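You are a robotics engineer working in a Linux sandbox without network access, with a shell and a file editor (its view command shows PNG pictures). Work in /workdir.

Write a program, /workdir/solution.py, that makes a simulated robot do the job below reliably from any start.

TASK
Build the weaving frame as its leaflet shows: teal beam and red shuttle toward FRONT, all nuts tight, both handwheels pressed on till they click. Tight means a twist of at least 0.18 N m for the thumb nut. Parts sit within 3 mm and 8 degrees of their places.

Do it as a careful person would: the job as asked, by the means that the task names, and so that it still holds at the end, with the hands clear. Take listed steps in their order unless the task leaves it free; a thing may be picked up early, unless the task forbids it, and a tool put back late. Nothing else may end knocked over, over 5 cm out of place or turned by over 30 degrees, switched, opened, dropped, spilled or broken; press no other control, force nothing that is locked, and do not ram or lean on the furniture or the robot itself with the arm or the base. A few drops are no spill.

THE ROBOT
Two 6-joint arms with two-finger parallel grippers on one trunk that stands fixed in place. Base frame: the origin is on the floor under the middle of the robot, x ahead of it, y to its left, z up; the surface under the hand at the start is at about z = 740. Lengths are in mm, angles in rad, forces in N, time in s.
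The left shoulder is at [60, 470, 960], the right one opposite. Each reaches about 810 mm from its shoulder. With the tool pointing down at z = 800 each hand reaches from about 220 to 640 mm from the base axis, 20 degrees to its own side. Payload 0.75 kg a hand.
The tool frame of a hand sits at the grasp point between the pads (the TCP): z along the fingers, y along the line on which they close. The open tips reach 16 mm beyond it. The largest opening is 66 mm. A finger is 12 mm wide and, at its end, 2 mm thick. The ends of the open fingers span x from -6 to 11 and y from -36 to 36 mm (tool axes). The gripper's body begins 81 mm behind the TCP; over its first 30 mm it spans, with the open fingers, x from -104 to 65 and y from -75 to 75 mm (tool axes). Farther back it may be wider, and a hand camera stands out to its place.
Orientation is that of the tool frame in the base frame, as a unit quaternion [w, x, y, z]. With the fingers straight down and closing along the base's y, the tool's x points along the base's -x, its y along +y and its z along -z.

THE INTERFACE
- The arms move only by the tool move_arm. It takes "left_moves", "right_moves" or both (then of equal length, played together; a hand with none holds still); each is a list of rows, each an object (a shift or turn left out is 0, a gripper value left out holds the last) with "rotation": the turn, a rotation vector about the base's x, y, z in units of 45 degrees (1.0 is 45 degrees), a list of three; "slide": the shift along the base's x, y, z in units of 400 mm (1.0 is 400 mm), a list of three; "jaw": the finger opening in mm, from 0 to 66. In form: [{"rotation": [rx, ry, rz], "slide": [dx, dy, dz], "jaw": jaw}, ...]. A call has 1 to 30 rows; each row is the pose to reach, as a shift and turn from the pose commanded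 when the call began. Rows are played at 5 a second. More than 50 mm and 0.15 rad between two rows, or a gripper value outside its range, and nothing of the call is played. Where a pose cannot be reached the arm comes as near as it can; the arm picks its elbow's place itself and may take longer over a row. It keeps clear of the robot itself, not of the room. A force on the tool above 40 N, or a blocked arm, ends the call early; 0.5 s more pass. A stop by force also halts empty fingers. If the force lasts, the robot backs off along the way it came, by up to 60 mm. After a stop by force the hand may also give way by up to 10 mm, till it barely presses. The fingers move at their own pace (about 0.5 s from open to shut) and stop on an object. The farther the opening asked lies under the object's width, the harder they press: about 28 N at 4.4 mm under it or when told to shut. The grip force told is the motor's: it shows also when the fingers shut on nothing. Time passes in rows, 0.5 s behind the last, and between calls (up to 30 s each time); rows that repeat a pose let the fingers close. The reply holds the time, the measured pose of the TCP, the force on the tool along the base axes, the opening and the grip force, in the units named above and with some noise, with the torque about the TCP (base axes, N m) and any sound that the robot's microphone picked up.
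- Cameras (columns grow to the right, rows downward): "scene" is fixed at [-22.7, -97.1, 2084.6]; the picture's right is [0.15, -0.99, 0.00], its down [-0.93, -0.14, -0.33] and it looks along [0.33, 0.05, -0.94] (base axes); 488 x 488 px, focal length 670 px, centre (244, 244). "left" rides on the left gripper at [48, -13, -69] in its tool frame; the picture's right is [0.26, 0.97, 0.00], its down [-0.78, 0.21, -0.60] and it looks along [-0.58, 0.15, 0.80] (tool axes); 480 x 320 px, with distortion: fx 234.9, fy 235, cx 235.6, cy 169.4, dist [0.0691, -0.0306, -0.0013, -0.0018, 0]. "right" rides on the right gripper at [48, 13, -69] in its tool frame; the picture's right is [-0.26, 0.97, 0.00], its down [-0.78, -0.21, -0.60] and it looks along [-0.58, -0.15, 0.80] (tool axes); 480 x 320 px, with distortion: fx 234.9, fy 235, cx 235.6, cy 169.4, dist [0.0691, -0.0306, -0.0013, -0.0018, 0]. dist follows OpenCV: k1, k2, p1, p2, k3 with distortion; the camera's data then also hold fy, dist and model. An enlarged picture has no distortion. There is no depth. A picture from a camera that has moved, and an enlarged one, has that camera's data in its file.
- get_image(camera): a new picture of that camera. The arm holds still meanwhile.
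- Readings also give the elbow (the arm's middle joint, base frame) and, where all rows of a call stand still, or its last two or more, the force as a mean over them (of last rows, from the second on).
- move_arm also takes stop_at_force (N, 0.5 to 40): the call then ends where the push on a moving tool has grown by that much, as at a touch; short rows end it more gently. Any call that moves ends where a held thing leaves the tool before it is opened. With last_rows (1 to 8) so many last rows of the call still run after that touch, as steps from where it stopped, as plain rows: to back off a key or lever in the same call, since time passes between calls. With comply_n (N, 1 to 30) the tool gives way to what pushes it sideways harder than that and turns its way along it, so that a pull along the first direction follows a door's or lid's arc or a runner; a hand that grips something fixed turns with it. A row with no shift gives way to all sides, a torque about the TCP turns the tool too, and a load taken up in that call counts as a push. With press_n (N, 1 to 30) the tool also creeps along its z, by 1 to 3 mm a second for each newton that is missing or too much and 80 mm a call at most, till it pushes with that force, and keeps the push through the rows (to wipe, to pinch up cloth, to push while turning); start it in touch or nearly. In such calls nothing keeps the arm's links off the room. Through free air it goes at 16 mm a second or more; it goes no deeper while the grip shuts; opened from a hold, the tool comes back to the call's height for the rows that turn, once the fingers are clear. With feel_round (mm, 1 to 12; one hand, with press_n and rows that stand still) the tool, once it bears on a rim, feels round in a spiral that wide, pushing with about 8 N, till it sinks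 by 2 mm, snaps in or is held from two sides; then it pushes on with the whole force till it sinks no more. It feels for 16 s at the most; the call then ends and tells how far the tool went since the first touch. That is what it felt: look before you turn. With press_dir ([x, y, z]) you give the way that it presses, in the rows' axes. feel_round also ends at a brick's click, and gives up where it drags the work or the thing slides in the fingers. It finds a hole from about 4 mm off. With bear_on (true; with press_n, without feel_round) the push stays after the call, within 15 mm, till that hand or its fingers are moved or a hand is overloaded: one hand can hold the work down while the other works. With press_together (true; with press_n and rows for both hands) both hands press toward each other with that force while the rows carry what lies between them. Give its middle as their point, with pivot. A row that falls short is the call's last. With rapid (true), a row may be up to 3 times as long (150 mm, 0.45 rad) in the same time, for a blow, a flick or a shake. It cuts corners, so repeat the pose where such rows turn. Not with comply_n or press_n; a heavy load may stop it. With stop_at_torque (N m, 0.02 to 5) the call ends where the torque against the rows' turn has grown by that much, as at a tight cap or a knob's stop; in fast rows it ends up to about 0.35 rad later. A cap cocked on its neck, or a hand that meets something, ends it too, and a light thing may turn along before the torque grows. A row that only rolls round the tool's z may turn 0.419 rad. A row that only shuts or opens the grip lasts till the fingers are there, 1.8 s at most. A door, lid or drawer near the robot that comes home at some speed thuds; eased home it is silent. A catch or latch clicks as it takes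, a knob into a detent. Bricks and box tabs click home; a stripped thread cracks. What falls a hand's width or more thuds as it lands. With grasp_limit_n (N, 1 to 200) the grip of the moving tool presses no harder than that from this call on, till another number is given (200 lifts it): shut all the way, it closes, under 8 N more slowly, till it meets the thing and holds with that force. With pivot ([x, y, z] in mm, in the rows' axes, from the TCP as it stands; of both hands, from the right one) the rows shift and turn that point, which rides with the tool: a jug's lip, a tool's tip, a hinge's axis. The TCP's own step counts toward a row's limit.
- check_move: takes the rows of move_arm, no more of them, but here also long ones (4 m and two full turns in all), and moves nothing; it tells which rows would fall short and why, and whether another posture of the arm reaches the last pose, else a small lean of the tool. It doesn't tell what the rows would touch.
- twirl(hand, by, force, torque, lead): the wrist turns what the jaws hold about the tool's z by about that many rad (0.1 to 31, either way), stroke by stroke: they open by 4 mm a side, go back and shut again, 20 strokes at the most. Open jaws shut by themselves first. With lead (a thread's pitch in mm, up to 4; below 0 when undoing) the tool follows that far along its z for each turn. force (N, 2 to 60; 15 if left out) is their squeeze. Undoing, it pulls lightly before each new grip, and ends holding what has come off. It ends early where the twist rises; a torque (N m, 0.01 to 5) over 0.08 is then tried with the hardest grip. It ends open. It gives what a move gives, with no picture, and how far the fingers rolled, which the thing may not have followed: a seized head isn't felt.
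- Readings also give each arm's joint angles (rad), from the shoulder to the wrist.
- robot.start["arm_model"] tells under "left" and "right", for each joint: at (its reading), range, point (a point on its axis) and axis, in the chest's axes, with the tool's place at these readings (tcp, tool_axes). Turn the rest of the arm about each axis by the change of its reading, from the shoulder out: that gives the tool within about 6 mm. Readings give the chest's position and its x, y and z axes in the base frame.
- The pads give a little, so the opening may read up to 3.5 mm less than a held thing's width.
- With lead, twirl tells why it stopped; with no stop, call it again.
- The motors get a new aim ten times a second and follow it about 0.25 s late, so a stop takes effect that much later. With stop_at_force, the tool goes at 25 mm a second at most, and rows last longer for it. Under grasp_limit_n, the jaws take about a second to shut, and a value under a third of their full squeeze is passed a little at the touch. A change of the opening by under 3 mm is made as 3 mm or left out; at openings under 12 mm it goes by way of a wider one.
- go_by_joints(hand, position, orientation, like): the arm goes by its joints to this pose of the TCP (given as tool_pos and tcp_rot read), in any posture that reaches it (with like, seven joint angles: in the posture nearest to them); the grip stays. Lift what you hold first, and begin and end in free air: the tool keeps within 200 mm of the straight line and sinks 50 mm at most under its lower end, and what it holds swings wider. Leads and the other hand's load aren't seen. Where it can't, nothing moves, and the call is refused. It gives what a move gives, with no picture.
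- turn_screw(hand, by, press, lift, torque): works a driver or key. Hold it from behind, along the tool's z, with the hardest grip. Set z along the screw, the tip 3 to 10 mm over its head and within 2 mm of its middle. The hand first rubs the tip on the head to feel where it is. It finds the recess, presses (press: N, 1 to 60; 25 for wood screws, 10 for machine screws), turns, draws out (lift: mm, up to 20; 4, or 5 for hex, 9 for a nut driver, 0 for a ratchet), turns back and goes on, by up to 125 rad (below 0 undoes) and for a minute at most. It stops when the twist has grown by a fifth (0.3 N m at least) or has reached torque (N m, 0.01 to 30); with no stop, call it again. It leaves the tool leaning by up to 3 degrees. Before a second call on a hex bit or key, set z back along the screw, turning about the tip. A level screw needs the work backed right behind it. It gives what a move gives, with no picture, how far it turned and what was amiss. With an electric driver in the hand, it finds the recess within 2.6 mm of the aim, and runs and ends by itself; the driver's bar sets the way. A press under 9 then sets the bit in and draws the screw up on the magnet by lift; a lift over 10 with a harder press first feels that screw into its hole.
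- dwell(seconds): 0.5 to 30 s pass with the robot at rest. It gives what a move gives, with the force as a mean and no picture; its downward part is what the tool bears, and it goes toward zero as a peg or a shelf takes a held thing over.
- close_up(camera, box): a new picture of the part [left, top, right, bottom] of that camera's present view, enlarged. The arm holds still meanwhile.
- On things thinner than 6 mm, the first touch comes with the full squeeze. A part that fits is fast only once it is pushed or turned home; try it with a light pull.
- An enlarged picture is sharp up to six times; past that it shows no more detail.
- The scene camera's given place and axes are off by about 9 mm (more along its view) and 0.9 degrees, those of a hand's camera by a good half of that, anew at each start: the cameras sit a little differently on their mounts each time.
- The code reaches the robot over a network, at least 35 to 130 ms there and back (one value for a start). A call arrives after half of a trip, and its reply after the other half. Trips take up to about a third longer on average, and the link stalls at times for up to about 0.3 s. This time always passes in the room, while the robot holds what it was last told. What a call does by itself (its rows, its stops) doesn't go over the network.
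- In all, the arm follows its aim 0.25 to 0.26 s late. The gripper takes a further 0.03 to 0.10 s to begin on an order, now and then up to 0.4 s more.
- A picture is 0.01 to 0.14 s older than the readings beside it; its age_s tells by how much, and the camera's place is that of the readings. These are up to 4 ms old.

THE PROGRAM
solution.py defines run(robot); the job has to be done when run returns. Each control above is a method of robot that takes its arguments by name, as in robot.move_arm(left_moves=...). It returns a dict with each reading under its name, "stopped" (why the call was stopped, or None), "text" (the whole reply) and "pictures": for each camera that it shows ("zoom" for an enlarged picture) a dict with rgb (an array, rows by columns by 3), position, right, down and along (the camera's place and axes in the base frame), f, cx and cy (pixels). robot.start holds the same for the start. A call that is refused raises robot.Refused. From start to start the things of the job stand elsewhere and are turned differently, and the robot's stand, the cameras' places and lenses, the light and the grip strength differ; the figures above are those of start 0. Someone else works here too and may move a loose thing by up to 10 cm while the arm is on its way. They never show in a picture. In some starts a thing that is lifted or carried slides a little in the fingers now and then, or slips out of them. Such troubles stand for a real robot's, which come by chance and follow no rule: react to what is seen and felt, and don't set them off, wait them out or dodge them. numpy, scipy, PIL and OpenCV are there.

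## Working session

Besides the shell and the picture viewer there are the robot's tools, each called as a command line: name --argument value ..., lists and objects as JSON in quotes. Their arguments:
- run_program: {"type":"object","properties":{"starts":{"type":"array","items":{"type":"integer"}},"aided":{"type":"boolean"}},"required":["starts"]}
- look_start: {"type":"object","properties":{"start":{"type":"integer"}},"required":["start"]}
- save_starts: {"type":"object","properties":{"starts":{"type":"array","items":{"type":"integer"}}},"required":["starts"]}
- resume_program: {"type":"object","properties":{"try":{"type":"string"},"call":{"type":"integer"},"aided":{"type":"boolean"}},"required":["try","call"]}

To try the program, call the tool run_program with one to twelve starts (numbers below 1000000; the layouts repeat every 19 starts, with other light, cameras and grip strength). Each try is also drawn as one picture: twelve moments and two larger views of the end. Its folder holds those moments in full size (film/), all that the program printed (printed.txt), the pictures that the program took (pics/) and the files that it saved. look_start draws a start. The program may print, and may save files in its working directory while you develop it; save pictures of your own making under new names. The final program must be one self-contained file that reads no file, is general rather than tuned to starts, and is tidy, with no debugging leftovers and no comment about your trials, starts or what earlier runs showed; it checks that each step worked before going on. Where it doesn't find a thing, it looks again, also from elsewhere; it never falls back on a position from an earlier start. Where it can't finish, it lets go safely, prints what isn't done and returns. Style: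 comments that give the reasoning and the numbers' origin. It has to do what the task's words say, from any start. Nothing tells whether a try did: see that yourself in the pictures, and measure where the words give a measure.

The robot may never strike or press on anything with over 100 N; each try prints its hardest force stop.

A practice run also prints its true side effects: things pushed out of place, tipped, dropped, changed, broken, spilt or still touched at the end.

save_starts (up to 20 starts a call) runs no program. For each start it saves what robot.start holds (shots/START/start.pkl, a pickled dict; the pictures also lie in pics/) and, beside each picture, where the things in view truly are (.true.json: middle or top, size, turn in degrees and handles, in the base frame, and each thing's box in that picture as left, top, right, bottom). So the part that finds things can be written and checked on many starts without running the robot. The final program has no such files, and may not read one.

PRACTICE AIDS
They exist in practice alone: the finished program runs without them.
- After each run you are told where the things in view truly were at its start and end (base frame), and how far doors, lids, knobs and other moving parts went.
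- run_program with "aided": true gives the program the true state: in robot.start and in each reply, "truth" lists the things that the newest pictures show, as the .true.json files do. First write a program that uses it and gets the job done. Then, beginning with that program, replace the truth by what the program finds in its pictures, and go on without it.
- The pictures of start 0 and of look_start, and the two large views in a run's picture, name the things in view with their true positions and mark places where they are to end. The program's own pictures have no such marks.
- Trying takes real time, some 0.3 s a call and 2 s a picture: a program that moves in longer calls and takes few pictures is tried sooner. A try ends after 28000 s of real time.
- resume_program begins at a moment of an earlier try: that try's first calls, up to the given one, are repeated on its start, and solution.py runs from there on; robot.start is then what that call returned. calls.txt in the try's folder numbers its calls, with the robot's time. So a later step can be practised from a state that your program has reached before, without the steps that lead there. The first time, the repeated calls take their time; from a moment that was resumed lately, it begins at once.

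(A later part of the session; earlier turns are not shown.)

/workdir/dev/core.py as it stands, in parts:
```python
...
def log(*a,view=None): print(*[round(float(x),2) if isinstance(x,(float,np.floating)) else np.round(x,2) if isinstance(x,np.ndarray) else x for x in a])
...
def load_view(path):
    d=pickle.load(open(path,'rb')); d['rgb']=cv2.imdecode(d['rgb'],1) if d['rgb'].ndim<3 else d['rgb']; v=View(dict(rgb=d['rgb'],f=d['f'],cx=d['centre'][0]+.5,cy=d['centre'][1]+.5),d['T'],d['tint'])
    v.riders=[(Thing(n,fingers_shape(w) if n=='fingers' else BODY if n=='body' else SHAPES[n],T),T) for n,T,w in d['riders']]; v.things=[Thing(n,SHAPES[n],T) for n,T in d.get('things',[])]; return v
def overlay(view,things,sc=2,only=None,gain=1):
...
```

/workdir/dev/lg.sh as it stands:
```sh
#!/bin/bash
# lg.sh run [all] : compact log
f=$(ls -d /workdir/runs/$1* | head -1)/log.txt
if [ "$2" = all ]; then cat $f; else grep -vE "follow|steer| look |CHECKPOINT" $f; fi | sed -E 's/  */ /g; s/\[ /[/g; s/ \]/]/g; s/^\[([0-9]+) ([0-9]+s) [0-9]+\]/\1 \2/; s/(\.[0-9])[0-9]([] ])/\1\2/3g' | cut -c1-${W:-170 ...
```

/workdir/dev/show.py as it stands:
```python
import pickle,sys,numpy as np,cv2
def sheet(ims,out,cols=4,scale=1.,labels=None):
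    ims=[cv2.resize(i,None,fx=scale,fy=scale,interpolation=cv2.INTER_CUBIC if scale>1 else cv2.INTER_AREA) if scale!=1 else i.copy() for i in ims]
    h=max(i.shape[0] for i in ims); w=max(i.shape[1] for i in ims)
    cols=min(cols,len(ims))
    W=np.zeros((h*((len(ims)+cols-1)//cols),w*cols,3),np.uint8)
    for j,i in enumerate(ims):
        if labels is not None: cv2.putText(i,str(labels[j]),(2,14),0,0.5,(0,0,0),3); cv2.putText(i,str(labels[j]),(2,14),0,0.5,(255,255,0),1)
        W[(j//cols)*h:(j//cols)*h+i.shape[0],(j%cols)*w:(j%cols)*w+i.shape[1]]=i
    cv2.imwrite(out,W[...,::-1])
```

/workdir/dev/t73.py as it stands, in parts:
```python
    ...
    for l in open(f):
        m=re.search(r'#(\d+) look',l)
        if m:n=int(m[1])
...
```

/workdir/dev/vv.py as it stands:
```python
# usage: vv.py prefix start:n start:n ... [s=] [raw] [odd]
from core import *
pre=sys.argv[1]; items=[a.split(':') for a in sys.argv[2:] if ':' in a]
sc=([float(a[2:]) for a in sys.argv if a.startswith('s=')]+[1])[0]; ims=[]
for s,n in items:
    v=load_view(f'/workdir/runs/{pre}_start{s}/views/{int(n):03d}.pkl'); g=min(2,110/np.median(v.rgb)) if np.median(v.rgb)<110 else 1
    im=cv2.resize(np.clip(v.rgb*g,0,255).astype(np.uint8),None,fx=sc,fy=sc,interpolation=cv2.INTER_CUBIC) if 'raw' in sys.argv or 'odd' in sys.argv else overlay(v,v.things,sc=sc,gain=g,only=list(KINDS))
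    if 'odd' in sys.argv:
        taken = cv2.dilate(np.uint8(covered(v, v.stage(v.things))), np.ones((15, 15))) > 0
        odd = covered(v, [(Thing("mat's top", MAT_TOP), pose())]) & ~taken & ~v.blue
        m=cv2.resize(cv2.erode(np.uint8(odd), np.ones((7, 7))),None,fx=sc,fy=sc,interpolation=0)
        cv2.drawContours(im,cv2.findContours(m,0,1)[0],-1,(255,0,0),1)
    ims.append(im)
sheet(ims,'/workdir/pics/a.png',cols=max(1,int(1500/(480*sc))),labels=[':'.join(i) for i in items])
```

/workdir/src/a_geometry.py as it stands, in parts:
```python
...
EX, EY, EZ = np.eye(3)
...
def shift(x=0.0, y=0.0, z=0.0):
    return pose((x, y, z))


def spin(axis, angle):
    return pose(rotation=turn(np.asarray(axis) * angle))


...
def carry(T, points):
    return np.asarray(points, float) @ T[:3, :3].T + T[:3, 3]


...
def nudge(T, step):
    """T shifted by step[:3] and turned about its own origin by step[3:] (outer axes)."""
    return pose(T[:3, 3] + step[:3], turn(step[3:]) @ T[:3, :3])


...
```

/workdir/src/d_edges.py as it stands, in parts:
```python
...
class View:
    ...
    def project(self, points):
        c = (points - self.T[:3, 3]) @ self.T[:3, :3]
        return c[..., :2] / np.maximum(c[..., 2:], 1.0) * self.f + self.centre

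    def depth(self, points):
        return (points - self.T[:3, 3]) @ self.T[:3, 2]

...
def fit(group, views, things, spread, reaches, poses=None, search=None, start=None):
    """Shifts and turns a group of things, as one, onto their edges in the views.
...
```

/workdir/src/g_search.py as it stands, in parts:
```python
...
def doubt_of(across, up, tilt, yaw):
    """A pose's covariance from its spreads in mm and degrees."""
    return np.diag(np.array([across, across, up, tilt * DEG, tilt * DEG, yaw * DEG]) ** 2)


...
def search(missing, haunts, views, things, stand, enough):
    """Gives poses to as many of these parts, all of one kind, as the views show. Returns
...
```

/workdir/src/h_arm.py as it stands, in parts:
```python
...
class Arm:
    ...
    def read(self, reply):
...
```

View /workdir/pics/a.png

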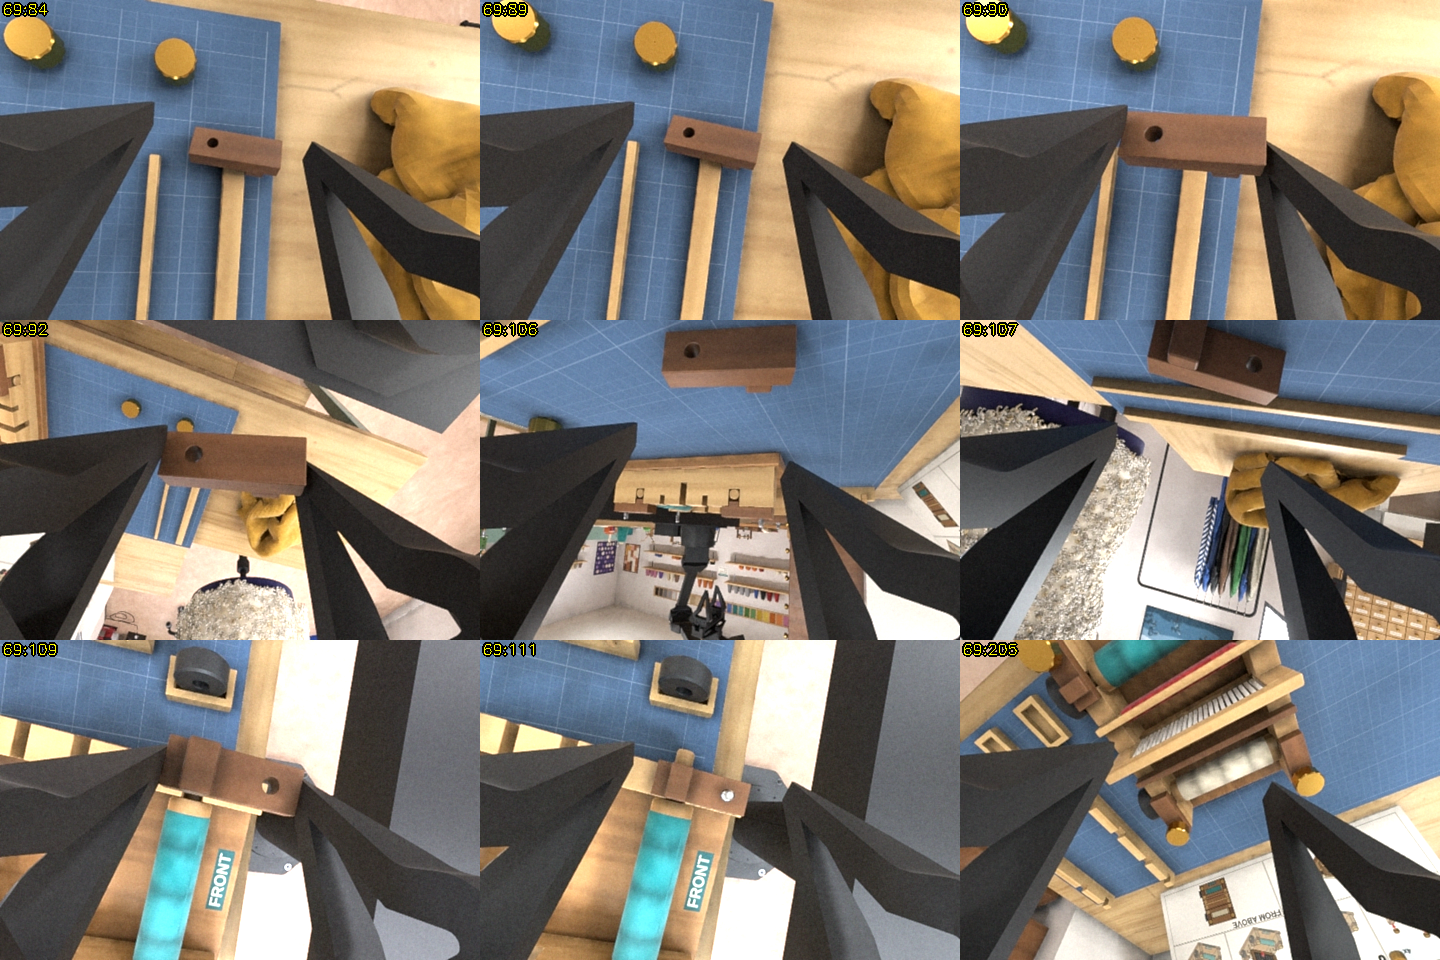

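```bash
cd /workdir/dev; cat > t81.py <<'E'
from core import *
FLIP=shift(z=6)@spin(EX,np.pi)@shift(z=-6)
out=[]
for run in sys.argv[1:]:
    L=open(f'/workdir/runs/057_start{run}/log.txt').read().splitlines()
    n=None
    for k,l in enumerate(L):
        m=re.search(r'#(\d+) look',l)
        if m: n=int(m.group(1))
        if 'measure cap 1' in l and n:
            v=load_view(f'/workdir/runs/057_start{run}/views/{n:03d}.pkl')
            caps=[(t,T,'hand') for t,T in v.riders if t.name=='cap']
            if not caps:
                c=[(np.linalg.norm(v.project(t.middle)-(240,85)),t) for t in v.things if t.name=='cap' and v.depth(t.middle)>0]
                if not c: continue
                t=min(c,key=lambda p:p[0])[1]; caps=[(t,t.T,'rest')]
            t,T,how=caps[0]
            g=np.array([float(x) for x in re.findall(r'-?\d+\.?\d*',l[l.rindex('[')+1:])])*[1,1,1,1e-3,1e-3,1e-3]
            T=nudge(T,g); t.T=T
            r=[fit([t],[v],v.things,doubt_of(1.5,1.5,4,4),(4.,2.5,1.5),[P]) for P in (T,T@FLIP)]
            out.append((run,n,how,r[0][2],r[1][2],T,v.depth(t.middle)))
            n=None
pickle.dump(out,open(f'/tmp/t81_{sys.argv[1]}.pkl','wb'))
for run in sys.argv[1:]:
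    print(run,' '.join(f'{n}{how[0]}:{a:.2f}/{a-b:+.2f}' for r,n,how,a,b,T,d in out if r==run))
E
(python t81.py 61 63 65 73 75 > /tmp/a.txt &) ; python t81.py 69 74 68 67 66 | cut -c1-1500; sleep 3; cat /tmp/a.txt
```

```text
69 41r:1.03/+0.05 42h:0.90/+0.04 43h:0.92/+0.01 44h:0.93/+0.04 45r:0.65/+0.15 46r:1.00/+0.11 47h:1.03/+0.19 48h:0.84/+0.13 49h:0.83/+0.05 66h:0.94/+0.09 67h:0.99/+0.07 68r:0.66/+0.06 72r:0.77/+0.11 73h:0.99/+0.28 74h:0.87/+0.31 75r:0.97/+0.26 76r:0.96/+0.43 77h:1.11/+0.36 78h:0.98/+0.21 79h:1.07/+0.24 80r:0.82/+0.25 84r:0.53/-0.33 86r:0.54/-0.00 87r:0.59/-0.02 89r:0.59/-0.00 90h:0.57/-0.32 92h:0.73/-0.19 93h:0.70/-0.26 95h:0.72/-0.19 96h:0.60/-0.25 98h:0.72/-0.16 99h:0.69/-0.26 101h:0.55/-0.31 102h:0.39/-0.18 104h:0.72/-0.22 105h:0.51/-0.47 106r:0.82/-0.22 107r:0.80/-0.08 108h:0.54/-0.01 109h:0.83/+0.06 110h:0.98/+0.04 111r:0.80/-0.02 206r:0.73/+0.24
74 56r:-0.02/+0.12 58r:-0.03/+0.07 59r:-0.02/+0.12 60r:0.72/+0.15 61h:0.96/+0.15 62h:0.90/+0.19 63h:0.94/+0.21 64r:0.81/+0.23 65r:0.86/+0.15 66h:0.94/+0.34 67h:0.96/+0.35 68r:0.96/+0.37 69r:0.72/+0.23 70h:0.59/+0.22 71h:0.90/+0.25 72h:0.94/+0.25 73r:0.70/+0.20 74r:0.75/-0.22 75h:0.71/-0.21 76h:0.73/-0.25 77r:0.95/-0.13 78r:0.74/-0.32 79h:0.79/-0.28 80h:0.54/-0.32 81r:0.55/-0.40 82r:0.67/-0.14 83h:0.57/+0.05 84h:0.95/+0.03 85r:0.90/+0.03 86r:0.97/-0.01 87h:0.95/+0.06 88h:0.85/-0.03 89h:0.85/+0.05 90r:0.69/+0.16 91r:0.78/-0.03 92h:0.79/+0.03 93h:0.93/+0.00 94r:0.90/-0.07 95r:0.91/-0.04 96h:0.93/-0.00 97h:0.70/-0.05 98r:0.87/+0.14 99r:0.91/+0.35 100h:1.00/+0.37 101h:1.05/+0.30 102r:1.04/+0.37 103r:1.03/+0.14 104h:1.06/+0.23 105h:0.86/+0.19 106h:0.79/+0.11 107r:0.52/+0.04
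68 55r:0.80/+0.08 56h:0.92/+0.02 57h:0.90/+0.02 58h:0.87/-0.07 59h:0.65/-0.02 60h:0.85/-0.03 61h:0.64/-0.12 62h:0.85/+0.02 63h:0.81/-0.10 65h:0.87/-0.06 67h:0.68/-0.03 69h:0.87/-0.06 71h:0.66/-0.19 73h:0.89/-0.06 75h:0.79/-0.05 77h:0.92/-0.00 79h:0.72/-0.09 81h:0.87/-0.07 83h:0.77/-0.08 85h:0.88/-0.08 87h:0.74/-0.06 89h:0.83/+0.08 90h:0.88/+0.04 91h:0.85/-0.08 92h:0.84/-0.04 93h:0.88/-0.08 94h:0.69/-0.07 95h:0.91/-0.02 96h:0.76/-0.04 98h:0.89/-0.07 100h:0.67/-0.04 102h:0.88/+0.02 104h:0.78/-0.08 106h:0.91/+0.06 108h:0.79/-0.10 110h:0.86/+0.02 112h:0.65/-0.02 114h:0.86/+0.00 116h:0.83/-0.03 118h:0.85/+0.03 120h:0.84/+0.11 121h:0.83/+0.02 122h:0.88/-0.02 123h:0.57/+0.08 124h:0.90/-0.06 125h:0.56/-0.00 126h:0.88/-0.02 127h:0.75/+0.06 129h:0.87/-0.04 131h:0.53/-0.03 133h:0.90/-0.04 135h:0.56/-0.00 137h:0.87/-0.05 139h:0.57/+0.02 141h:0.84/-0.04 143h:0.59/-0.05 145h:0.88/-0.02 147h:0.57/-0.01 149h:0.81/-0.07 151h:0.69/+0.12 153h:0.82/+0.22 154h:0.77/-0.01 155h:0.87/-0.03 156h:0.63/+0.12 157h:0.89/-0.01 158h:0.60/+0.05 159h:0.89/-0.04 160h:0.71/+0.08 162h:0.93/-0.04 164h:0.68/+0.05 166h:0.86/-0.07 168h:0.77/+0.04 170h:0.85/-0.01 172h:0.62/+0.07 174h:0.88/-0.05 176h:0.64/+0.06 178h:0.92/-0.02 180h:0.62/+0.04 182h:0.87/-0.05 184h:0.59/-0.01 186h:0.81/+0.21 187h:0.80/-0.02 188h:0.87/-0.08 189h:0.65/-0.08 190h:0.88/-0.06 191h:0.67/+0.04 192h:0.92/-0.03 193h:0.67/+0.04 195h:0.88/-0.04 197h:0.59/+0.03 199h:0.91/-0.03 201h:0.68/+0.01 203h:0.86/-0.03 205h:0.65/+0.06 207h:0.84/-0.07 209h:0.
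67 53r:0.94/+0.07 54h:0.89/+0.06 55h:0.79/+0.12 56h:0.85/+0.16 57h:0.88/+0.20 58h:0.87/+0.21 60h:0.93/+0.13 62h:0.90/+0.18 63r:0.82/+0.17 64r:1.00/+0.08 65h:1.02/+0.19 66h:0.89/+0.22 67h:0.92/+0.23 68r:0.68/+0.23 69r:0.89/+0.05 70h:0.96/+0.19 71h:0.93/+0.25 72h:0.91/+0.20 73r:0.57/+0.06 80r:0.80/-0.02 81h:0.87/-0.03 82h:0.90/-0.02 83r:0.96/-0.04 84r:0.82/-0.10 85h:0.89/-0.05 86h:0.65/+0.01 87r:0.91/+0.11 88r:0.86/+0.25 89h:0.74/+0.22 90h:0.94/+0.20 91r:1.00/-0.01 92r:0.95/+0.15 93h:0.96/+0.23 94h:0.88/+0.20 95h:0.82/+0.20 96r:0.71/+0.21
66 47r:0.98/+0.19 48h:0.93/+0.10 49h:0.86/+0.00 50h:0.89/+0.11 51r:0.79/+0.08 52r:0.97/+0.05 53h:0.91/+0.10 54h:0.84/+0.06 55h:0.94/+0.13 56r:0.67/+0.00 57r:0.95/+0.02 58h:0.91/+0.19 59h:0.90/+0.19 60h:0.89/+0.23 61r:0.75/+0.20 62r:0.71/+0.15 63h:0.88/+0.04 64h:0.93/+0.02 65h:1.03/+0.01 66r:0.74/-0.06
61 50r:0.95/+0.17 51h:0.95/+0.09 52h:0.83/+0.11 53h:0.79/+0.09 54r:0.83/+0.20 55r:0.93/+0.21 56h:1.05/+0.14 57h:0.94/+0.05 58h:0.90/+0.17 59h:0.92/+0.21 60r:0.77/+0.09 61r:0.96/+0.17 62h:0.92/+0.18 63h:1.10/+0.14 64h:0.91/+0.07 65r:0.91/+0.13 66r:0.81/+0.27 67h:0.99/+0.41 68h:0.89/+0.39 69r:0.96/+0.27 70r:1.01/+0.36 71h:1.11/+0.37 72h:1.09/+0.32 73r:1.09/+0.42 74r:1.06/+0.13 75h:1.02/+0.15 76h:0.98/+0.17 77h:1.01/+0.16 78r:0.84/+0.14 178r:0.80/+0.23
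63 50r:1.02/+0.14 51h:0.90/+0.14 52h:0.86/+0.16 53h:0.91/+0.21 54r:0.67/+0.21 55r:1.00/+0.06 56h:1.01/+0.09 57h:0.83/+0.08 58h:0.98/+0.10 59r:0.73/+0.06 66r:0.77/+0.12 67h:0.94/+0.11 68h:0.98/+0.14 69h:0.99/+0.12 70r:0.86/+0.21 74r:0.89/+0.21 75h:1.06/+0.30 76h:0.93/+0.31 77r:0.96/+0.34 78r:0.97/+0.36 79h:1.05/+0.38 80h:1.02/+0.30 81r:1.06/+0.37 82r:1.06/-0.03 83h:1.05/+0.12 84h:0.84/+0.05 85h:0.98/+0.07 86r:0.95/+0.05 202r:0.25/+0.01
65 49r:1.02/+0.07 50h:0.96/+0.12 51h:0.89/+0.08 52h:1.05/+0.08 53r:0.63/+0.07 54r:1.06/-0.03 55h:0.93/+0.02 56h:0.98/-0.00 57h:1.02/+0.03 58r:0.56/-0.03 59r:0.93/+0.05 60h:0.90/+0.07 61h:0.91/+0.12 62h:0.97/+0.09 63r:0.72/+0.11 71r:0.91/+0.20 72h:0.96/+0.30 73h:0.90/+0.34 74r:0.97/+0.32 75r:0.94/+0.15 76h:0.91/+0.16 77h:0.93/+0.16 78r:0.90/+0.05 79r:1.05/+0.01 80h:1.04/+0.04 81h:0.89/-0.04 82h:0.99/-0.02 83r:0.75/+0.07 170r:0.71/+0.16
73 83r:0.98/+0.06 84h:0.92/+0.09 85h:0.79/+0.10 86h:0.89/+0.11 87r:0.71/+0.10 88r:0.89/-0.02 89h:0.83/+0.19 90h:0.94/+0.28 91h:0.84/+0.16 92h:0.91/+0.15 93r:0.84/+0.22 112r:0.73/+0.24 113h:0.94/+0.29 114h:0.96/+0.36 115r:1.01/+0.39 116r:0.96/+0.31 117h:0.59/-0.08 118h:0.86/+0.20 119h:1.01/+0.23 120r:0.66/+0.17 124r:0.44/+0.11 126r:0.36/+0.08 127r:0.51/+0.18 128r:0.13/+0.06 130r:0.37/+0.14 131r:0.50/+0.12 135r:0.04/+0.05 137r:0.02/+0.03 138r:0.19/+0.13 139r:0.78/+0.09 140h:0.94/+0.18 141h:0.95/+0.24 142h:0.89/+0.22 143r:0.91/+0.19 250r:0.78/+0.21
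75 39r:0.99/+0.06 40h:0.95/+0.05 41h:0.89/+0.11 42h:0.95/+0.05 43r:0.68/+0.20 44r:1.01/+0.32 46r:0.13/+0.11 47r:0.18/+0.11 55r:0.95/+0.00 56h:0.94/+0.08 57h:0.92/+0.11 58h:1.00/+0.09 59r:0.66/+0.08 63r:0.80/+0.11 64h:0.89/+0.07 65h:0.90/+0.12 66h:1.01/+0.12 67r:0.72/+0.05 68r:0.92/+0.01 69h:0.89/+0.04 70h:0.86/+0.04 71r:1.04/+0.09 72r:1.07/-0.02 73h:1.00/+0.13 74h:0.93/+0.09 75h:1.05/+0.09 76r:0.84/+0.07 174r:0.72/+0.15
```

```bash
cd /workdir; W=140 dev/lg.sh 057_start68 | grep -E "found cap|MOVE cap|TROUBLE|SEATED. cap" | head -40; W=140 dev/lg.sh 057_start68 | grep -n -B22 -m1 "cap does not go in"
```

```text
44 58s found cap 1.01 [93.6 390.3 -1.8] [-0.13 0.0 0.9] -24
44 58s found cap 1.0 [157.3 293.7 9.6] [0.01 0.08 1.] 95
44 58s found cap 0.94 [-41.3 300.2 6.5] [-0.13 -0.0 0.9] 93
44 58s found cap 0.87 [-128.2 328.7 4.1] [-0.03 0.1 0.9] -97
316 428s MOVE cap left 2.25 to [95. 70.] lean [0.26 0. -0.9]
628 850s TROUBLE the cap does not go in 
635 864s MOVE cap left 2.6 to [95. 70.] lean [0.26 0. -0.97]
890 1211s TROUBLE the cap does not go in 
897 1225s MOVE cap left 3.4 to [95. -70.] lean [0.26 0. -0.97]
1197 1618s TROUBLE the cap does not go in 
1204 1632s MOVE cap left 3.9 to [95. -70.] lean [0.26 0. -0.97]
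1487 2008s TROUBLE the cap does not go in 
1494 2022s MOVE cap left 4.1 to [95. -70.] lean [0.26 0. -0.97]
1782 2420s TROUBLE the cap does not go in 
1789 2434s MOVE cap left 4.6 to [95. -70.] lean [0.26 0. -0.97]
280-589 792s rubbed [1.4] [0.47 -1.11 -0.1] [0.9 -0.9 0. 0.0] [-1.4 3.5 6.]
281-590 797s rubbed [2.8] [0.86 -1.37 -0.2] [1.9 -1.9 0. -0.0] [-0.2 3.6 7.5]
282-591 802s rubbed [4.2] [0.95 -1.46 -0.4] [2.9 -2.9 0. -0.0] [-4.0 5.5 9.3]
283-594 804s measure base 5 tries 0 0.76 [-0.19 0.1 -0.0 -0.0 0.2 4.0]
284-594 804s measure base 5 tries 0 0.88 [0.93 -0.1 0.0 0.0 -0.0 -3.4]
285-594 804s measure cap 1 tries 4 0.73 [0.5 -0.13 0.0 9.7 3.7 6.4]
286-594 804s peck 16 height 5.02 True [0.18 -0.4 -5.0 8.6 -12.0 111.5]
287-604 814s lowered 19.83 of 16.5 owed 4.79 [0.3 1. -19.8 -4.5 1.3 1.6] [-4.0 3.8 8.3]
288-605 820s rubbed [1.4] [-1.06 -0.54 -6.0] [0.9 -0.9 0. 0.0] [0.6 1.3 1.5]
289-606 821s lowered 13.86 of 16.5 owed 0.0 [-0.02 0.0 -13.8 -16.1 -16.1 -16.1] [-3.0 2.5 -0.]
290-608 821s measure base 5 tries 0 0.73 [-1.01 0.1 -0.0 -0.0 0.2 3.6]
291-608 821s measure base 5 tries 0 0.63 [0.15 0.0 0.0 0.2 -0.0 0.5]
292-608 821s measure cap 1 tries 0 0.9 [0.46 -0.09 0.1 4.3 6.9 6.8]
293-608 821s peck 17 height 14.14 False [0.07 -0.7 -14.1 -18.3 -17.1 -12.8]
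294-622 833s lowered 5.72 of 0.0 owed 11.26 [-0.8 0.3 -5.7 -25.6 -32.6 -6.5] [1.8 0.1 6.6]
295-623 838s rubbed [1.4] [0.58 -1.01 -0.3] [0.9 -0.9 0. 0.0] [-3.1 4.7 9.4]
296-624 844s rubbed [2.8] [0.94 -1.2 -0.36] [1.9 -1.9 0. -0.0] [-5.1 7.5 12.8]
297-625 849s rubbed [4.2] [1.28 -1.23 -0.5] [2.9 -2.9 0. -0.0] [-3.1 6.6 8.6]
298-628 850s measure base 5 tries 0 0.73 [-0.21 -0.0 -0.0 -0.0 0.2 -0.3]
299-628 850s measure base 5 tries 0 0.9 [0.91 -0.1 0.06 0.0 -0.0 -3.3]
300-628 850s measure cap 1 tries 3 0.7 [0.68 -0.04 -0.2 20.8 -28.1 -1.2]
301-628 850s peck 18 height 5.12 True [-0.3 -0.31 -5.1 -36.1 26.4 95.4]
302:628 850s TROUBLE the cap does not go in 
```

```bash
cd /workdir/dev; python vv.py 057 68:55 68:57 68:59 68:62 68:63 68:64 s=1.5 raw
```

```text
(no output)
```

View /workdir/pics/a.png

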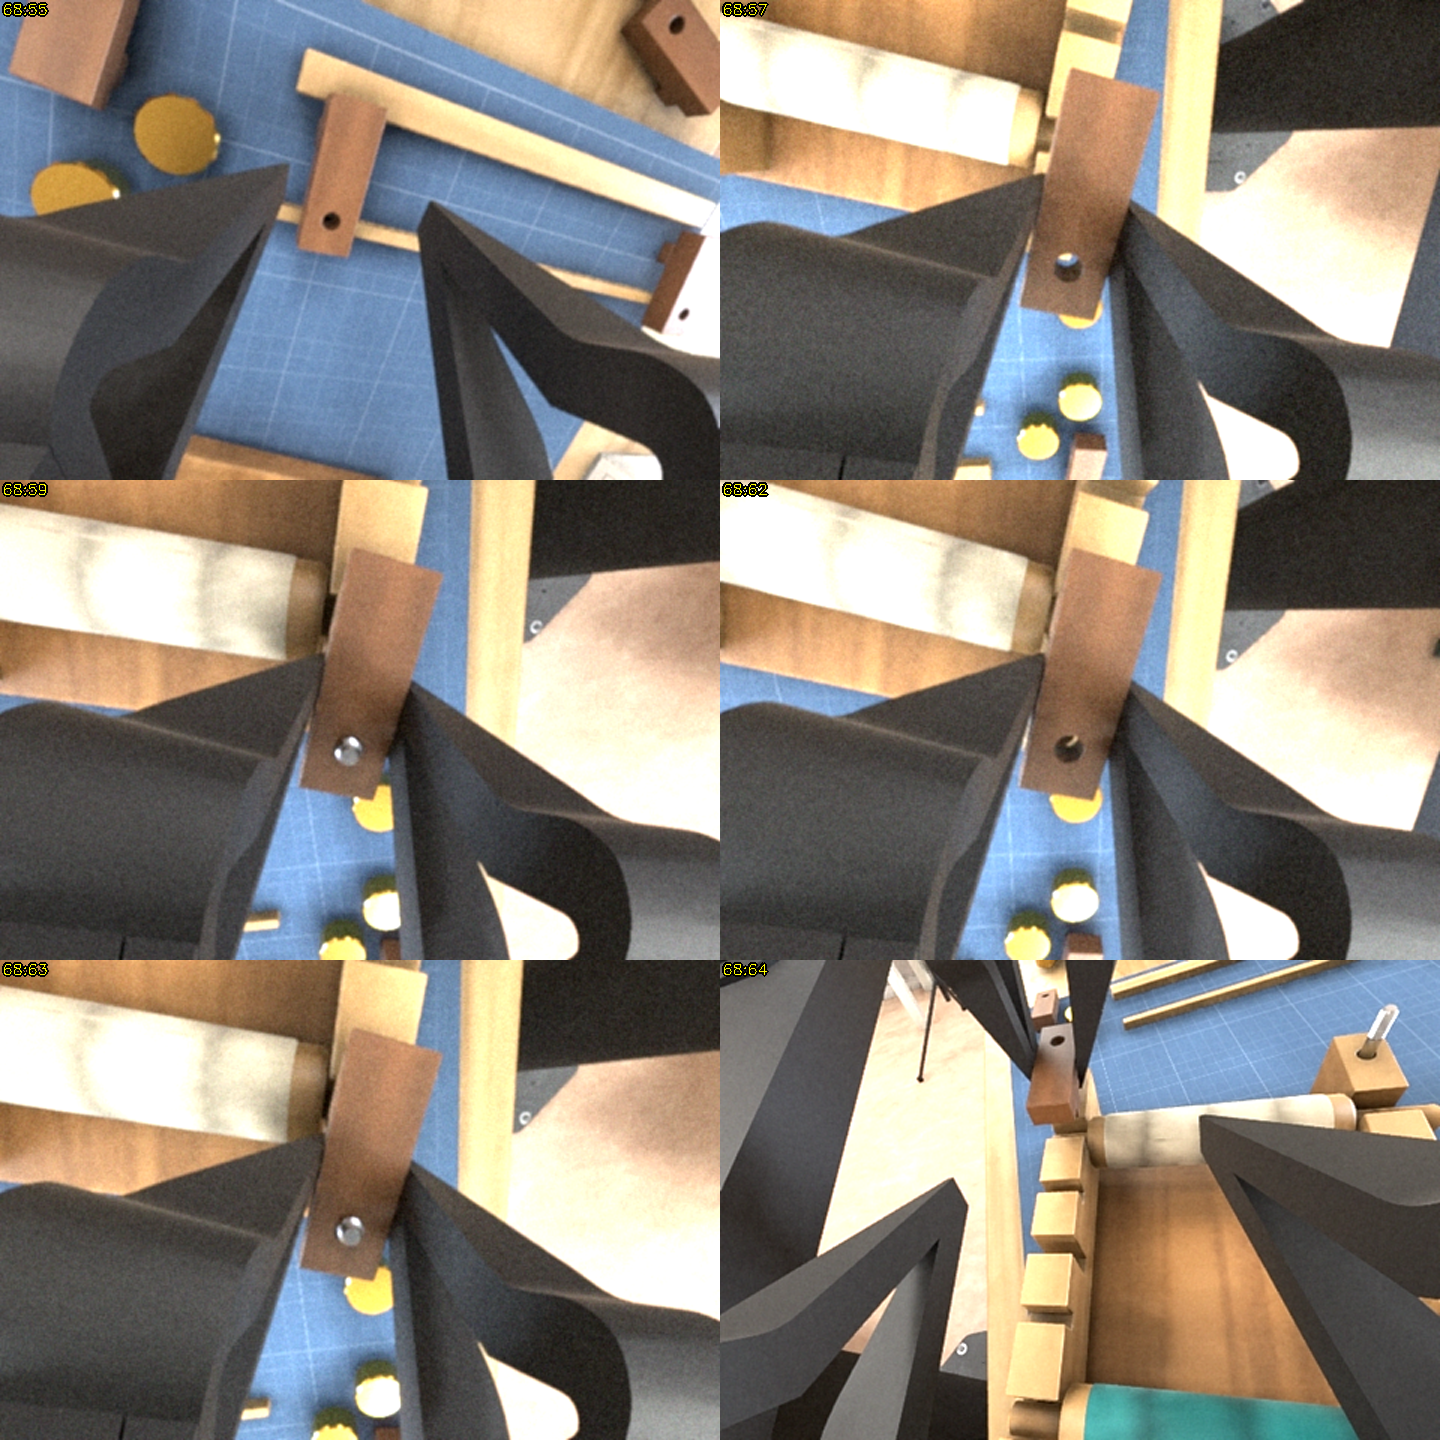

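```bash
cd /workdir/dev; W=150 ./lg.sh 057_start68 | sed -n '/MOVE cream/,/MOVE cap/p' | head -40; grep -E "#(5[0-4]|6[4-9]|70|12[0-9]) " ../runs/057_start68/log.txt | cut -c1-40 | tr '\n' ';'; python vv.py 057 68:66 68:70 68:128 68:130 s=1.5 raw
```

```text
278 388s MOVE cream beam right 2.56 to [66. 0.] lean [0. -0.26 -0.9]
280 394s measure cream beam 1 tries 0 0.94 [0.29 0. -0.7 -14.0 -0. -4.6]
280 394s odd 0.0
284 398s reached [0.43 -0.68 -0.2]
285 399s gripped 26.8 29
287 401s measure cream beam 1 tries 0 0.9 [-0.46 0.33 0.6 3.8 0.0 4.9]
289 406s measure base 4 tries 0 0.68 [-0.27 -0.7 -0.0 -0.0 0.0 0.3]
289 406s measure cream beam 1 tries 0 0.88 [-0.26 -0.2 -0.2 -0.3 -1.5 3.3]
289 406s peck 0 height 44.22 False [1.03 1.4 -44.2 -0.8 -3.5 -4.9]
299 415s lowered 22.84 of 22.5 owed 1.58 [0.3 1.8 -22.8 22.6 -8.9 1.2] [-1.1 -3.5 -0.8]
300 415s measure base 4 tries 0 0.69 [-0.2 0.03 -0.0 -0.1 0.0 -0.6]
300 415s measure cream beam 1 tries 0 0.86 [0.02 -0.3 -0.0 -0.0 -0.2 3.3]
300 415s peck 1 height 23.18 False [0.04 2.6 -23.1 -1.2 -5.0 1.2]
308 421s lowered 15.79 of 15.5 owed 3.61 [-0.1 -0.0 -15.7 -7.0 1.8 -0.9] [-0.8 -0.7 1.4]
309 421s measure base 4 tries 0 0.7 [0.31 0.9 -0.01 -0.0 0.0 -2.3]
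309 421s measure cream beam 1 tries 0 0.86 [-0.07 -0.3 -0.1 -0.0 -0.3 2.4]
309 421s peck 2 height 16.25 False [-0.47 1.5 -16.2 -0.2 -0.9 -3.3]
313 425s lowered 0.38 of 0.0 owed 1.03 [-0.4 0.2 -0.3 -0.7 4.3 0.6] [0.7 0.1 1.5]
316 428s measure base 4 tries 0 0.8 [0.1 -0.01 0.01 0.1 -0.0 2.3]
316 428s SEATED? cream beam [[0.91, 0.47, 0.5, 0.31]]
316 428s MOVE cap left 2.25 to [95. 70.] lean [0.26 0. -0.9]
[287 401s 782] #50 look right True [1.  ;[289 406s 790] #51 look right True [-0.2;[300 415s 801] #52 look right True [-0.3;[309 421s 815] #53 look right True [-0.2;[316 428s 830] #54 look right True [ 0.3;[446 611s 1338] #64 look right True [ 0.;[447 611s 1339] #65 look left True [ 0.1;[465 639s 1448] #66 look right True [ 0.;[466 639s 1449] #67 look left True [-0.1;[478 650s 1474] #68 look right True [ 0.;[479 650s 1475] #69 look left True [ 0. ;[497 679s 1578] #70 look right True [ 0.;[897 1225s 3239] #120 look left False [0;[900 1235s 3250] #121 look left True [-0;[911 1244s 3263] #122 look left True [-0;[930 1273s 3358] #123 look left True [ 0;[941 1284s 3380] #124 look left True [ 0;[961 1314s 3482] #125 look left True [-0;[976 1327s 3502] #126 look left True [ 0;[992 1354s 3596] #127 look left True [ 0;[1006 1371s 3638] #128 look right True [;[1007 1371s 3639] #129 look left True [ ;
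```

View /workdir/pics/a.png

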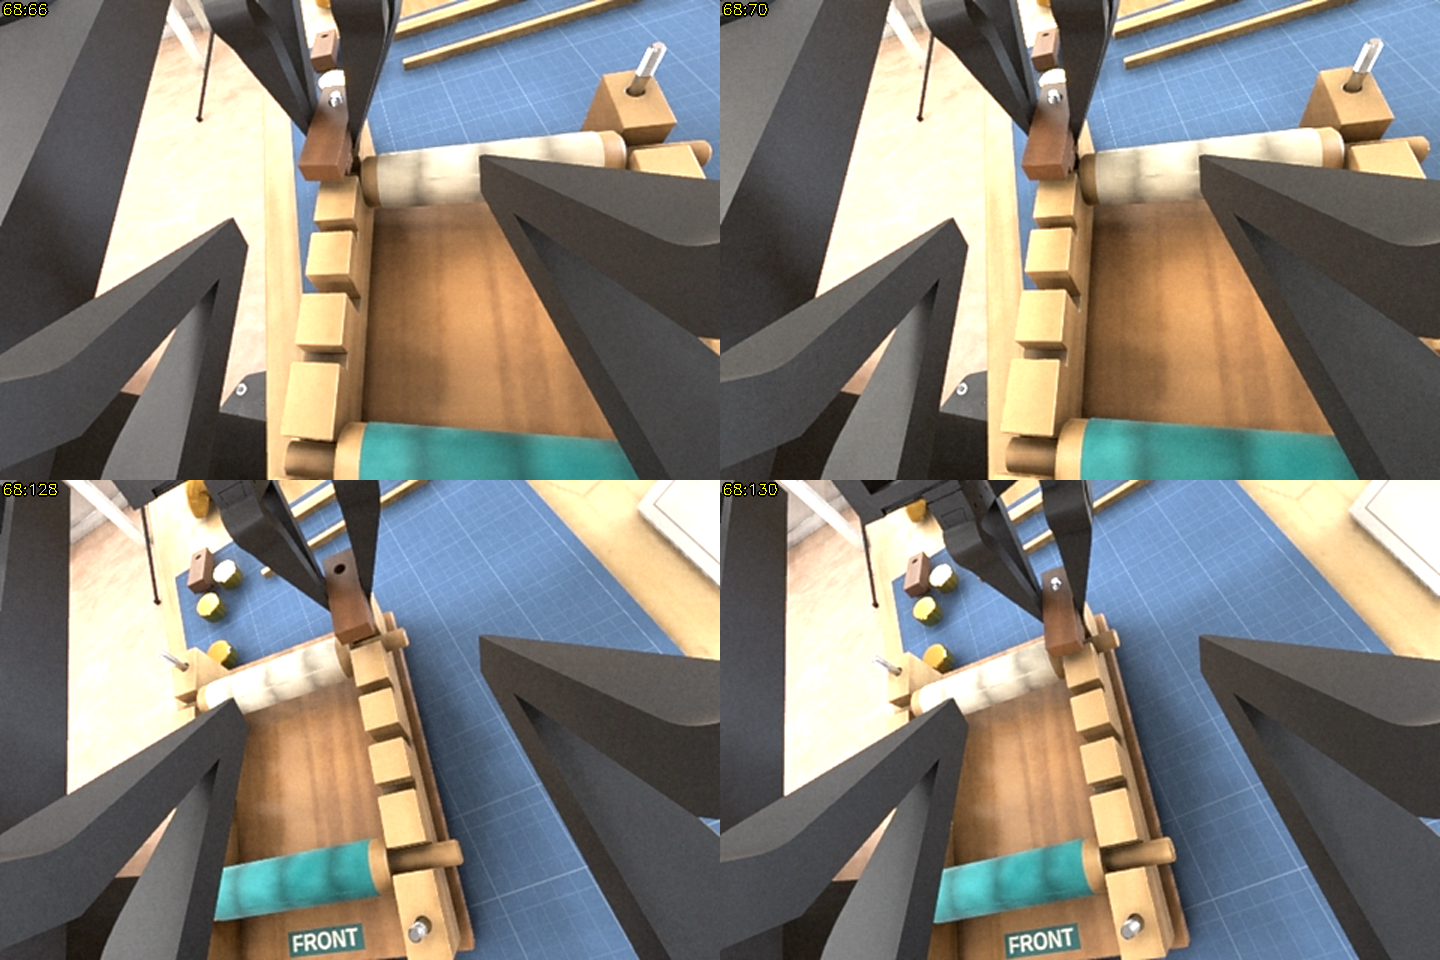

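```bash
cd /workdir/dev; cat > zz.py <<'E'
# zz.py prefix start:n ... name=cap [r=50] [z=5] : zoomed crops round the held (or named) thing, raw and overlaid
from core import *
pre=sys.argv[1]; items=[a.split(':') for a in sys.argv[2:] if ':' in a]
opt=dict(a.split('=') for a in sys.argv if '=' in a); r=int(opt.get('r',45)); z=int(opt.get('z',4)); ims=[]; labels=[]
for s,n in items:
    v=load_view(f'/workdir/runs/{pre}_start{s}/views/{int(n):03d}.pkl'); g=min(2,110/np.median(v.rgb)) if np.median(v.rgb)<110 else 1
    c=[(t,T) for t,T in v.riders if t.name==opt['name']] or sorted([(t,t.T) for t in v.things if t.name==opt['name'] and v.depth(t.middle)>0],key=lambda p:np.linalg.norm(v.project(p[0].middle)-(240,85)))
    u,w=np.clip(np.rint(v.project(carry(c[0][1],c[0][0].shape.middle))).astype(int),r,(480-r,320-r))
    raw=cv2.resize(np.clip(v.rgb*g,0,255).astype(np.uint8),None,fx=z,fy=z,interpolation=cv2.INTER_CUBIC)
    for im in (raw,overlay(v,v.things,sc=z,gain=g))[:1 if 'raw' in sys.argv else 2]: ims.append(im[(w-r)*z:(w+r)*z,(u-r)*z:(u+r)*z]); labels.append(f'{s}:{n}')
sheet(ims,'/workdir/pics/a.png',cols=max(1,int(1500/(2*r*z))),labels=labels)
E
python zz.py 057 68:64 68:66 68:70 68:128 68:130 68:132 name=cap; W=150 ./lg.sh 057_start68 | sed -n '/MOVE cap/,$p' | head -42
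```

```text
316 428s MOVE cap left 2.25 to [95. 70.] lean [0.26 0. -0.9]
320 440s measure cap 1 tries 1 0.74 [-0.18 -2.1 0.5 -1.7 9.2 4.2]
320 440s odd 0.0
325 445s reached [0.25 0.33 0.0]
326 446s gripped 19.0 20
328 448s measure cap 1 tries 0 0.91 [-0.88 -0.0 6.4 -73.5 -36.4 4.0]
331 458s measure base 5 tries 0 0.79 [0.13 -0.4 0.0 0.3 -0.1 3.2]
331 458s measure cap 1 tries 0 0.88 [0.06 -0.1 0.3 9.5 23.9 9.2]
331 458s peck 0 height 37.73 True [3.36 -1.4 -37.7 7.6 8.8 17.4]
341 467s lowered 20.25 of 16.5 owed 5.52 [0.5 0.2 -20.2 -7.4 -9.3 0.5] [-3.2 3.6 7.3]
342 472s rubbed [1.4] [1.09 0.91 -3.7] [0.9 -0.9 0. 0.0] [2.9 0.2 1.9]
343 474s lowered 16.65 of 16.5 owed 0.0 [0.01 0.0 -16.6 -17.3 -9.5 -19.0] [0.3 0.5 -2.4]
344 474s measure base 5 tries 0 0.8 [0.45 -0.16 0.0 0.3 -0.0 0.5]
344 474s measure cap 1 tries 0 0.86 [0.37 -0.1 0.3 -4.2 10.7 5.4]
344 474s peck 1 height 16.81 False [0.32 -1.7 -16.8 -6.5 2.7 -14.2]
353 481s lowered 15.33 of 0.0 owed 11.07 [-0.3 0.8 -15.3 -16.5 4.9 -2.] [0.1 -1.9 3.4]
354 486s rubbed [1.4] [-0.33 -0.09 -3.5] [0.9 -0.9 0. 0.0] [2.6 -1.5 1.3]
363 494s lowered 5.96 of 0.0 owed 6.98 [-0.5 0.2 -5.9 -31.1 3.3 3.8] [-1.9 3.0 7.6]
364 500s rubbed [1.4] [-0.25 -0.8 -1.36] [0.9 -0.9 0. 0.0] [1.0 -0.3 3.1]
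365 505s rubbed [2.8] [0.55 -1.33 -1.1] [1.9 -1.9 0. -0.0] [-1.4 3.7 6.9]
366 510s rubbed [4.2] [0.25 -0.38 -1.] [2.9 -2.9 0. -0.0] [-3.0 5.7 7.1]
368 512s measure base 5 tries 0 0.92 [-2.22 2.5 0. -0.1 -0.1 -5.4]
368 512s measure cap 1 tries 0 0.76 [0.37 -0.1 -0.0 9.3 6.9 -5.7]
368 512s peck 2 height 4.87 True [-0.75 0.5 -4.8 -35.1 30.7 105.9]
378 522s lowered 16.5 of 16.5 owed 1.18 [-0.91 0.6 -16.5 3.7 -6.5 -6.2] [0.3 -1.2 1.8]
379 522s measure base 5 tries 0 0.79 [-0.24 0.4 0. 0.0 -0.0 -1.1]
379 522s measure cap 1 tries 0 0.82 [0.36 -0.1 -0.0 -14.6 9.8 -1.1]
379 522s peck 3 height 16.46 False [0.28 -0.3 -16.4 21.1 -7.9 -12.9]
395 535s lowered 4.4 of 0.0 owed 10.29 [0.25 0.0 -4.4 -6.0 -18.6 2.0] [2.2 -2.7 8.8]
396 540s rubbed [1.4] [1.01 -1.63 -0.4] [0.9 -0.9 0. 0.0] [0.7 1.5 4.9]
397 546s rubbed [2.8] [1.21 -1.45 -0.4] [1.9 -1.9 0. -0.0] [-1.6 3.9 7.4]
398 551s rubbed [4.2] [1. -1.27 -0.16] [2.9 -2.9 0. -0.0] [-4.9 6.7 9.6]
400 552s measure base 5 tries 0 0.92 [-1.01 1.3 -0.0 -0.1 -0.0 2.9]
400 552s measure cap 1 tries 0 0.75 [0.34 -0.0 0.1 11.9 -1.3 0.7]
400 552s peck 4 height 4.41 True [-0.89 0.7 -4.4 -5.4 15.1 104.0]
411 563s lowered 16.11 of 16.5 owed 1.21 [-0.4 0.2 -16.1 2.8 -0.2 0.3] [0.8 0.4 2.2]
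412 563s measure base 5 tries 0 0.72 [-0.12 -0. -0. 0.0 -0.0 0.2]
412 563s measure cap 1 tries 0 0.86 [0.42 -0.1 -0.0 -10.2 0.2 1.6]
412 563s peck 5 height 16.24 False [0.12 0. -16.2 14.0 1.4 -0.0]
425 574s lowered 4.15 of 0.0 owed 8.36 [-0.6 0.4 -4.1 2.4 -18.6 -0.0] [2.1 -1.3 7.8]
426 579s rubbed [1.4] [0.99 -1.67 -0.3] [0.9 -0.9 0. 0.0] [0.9 0.4 7.0]
427 585s rubbed [2.8] [1.09 -1.67 -0.1] [1.9 -1.9 0. -0.0] [-1.6 3.2 8.4]
```

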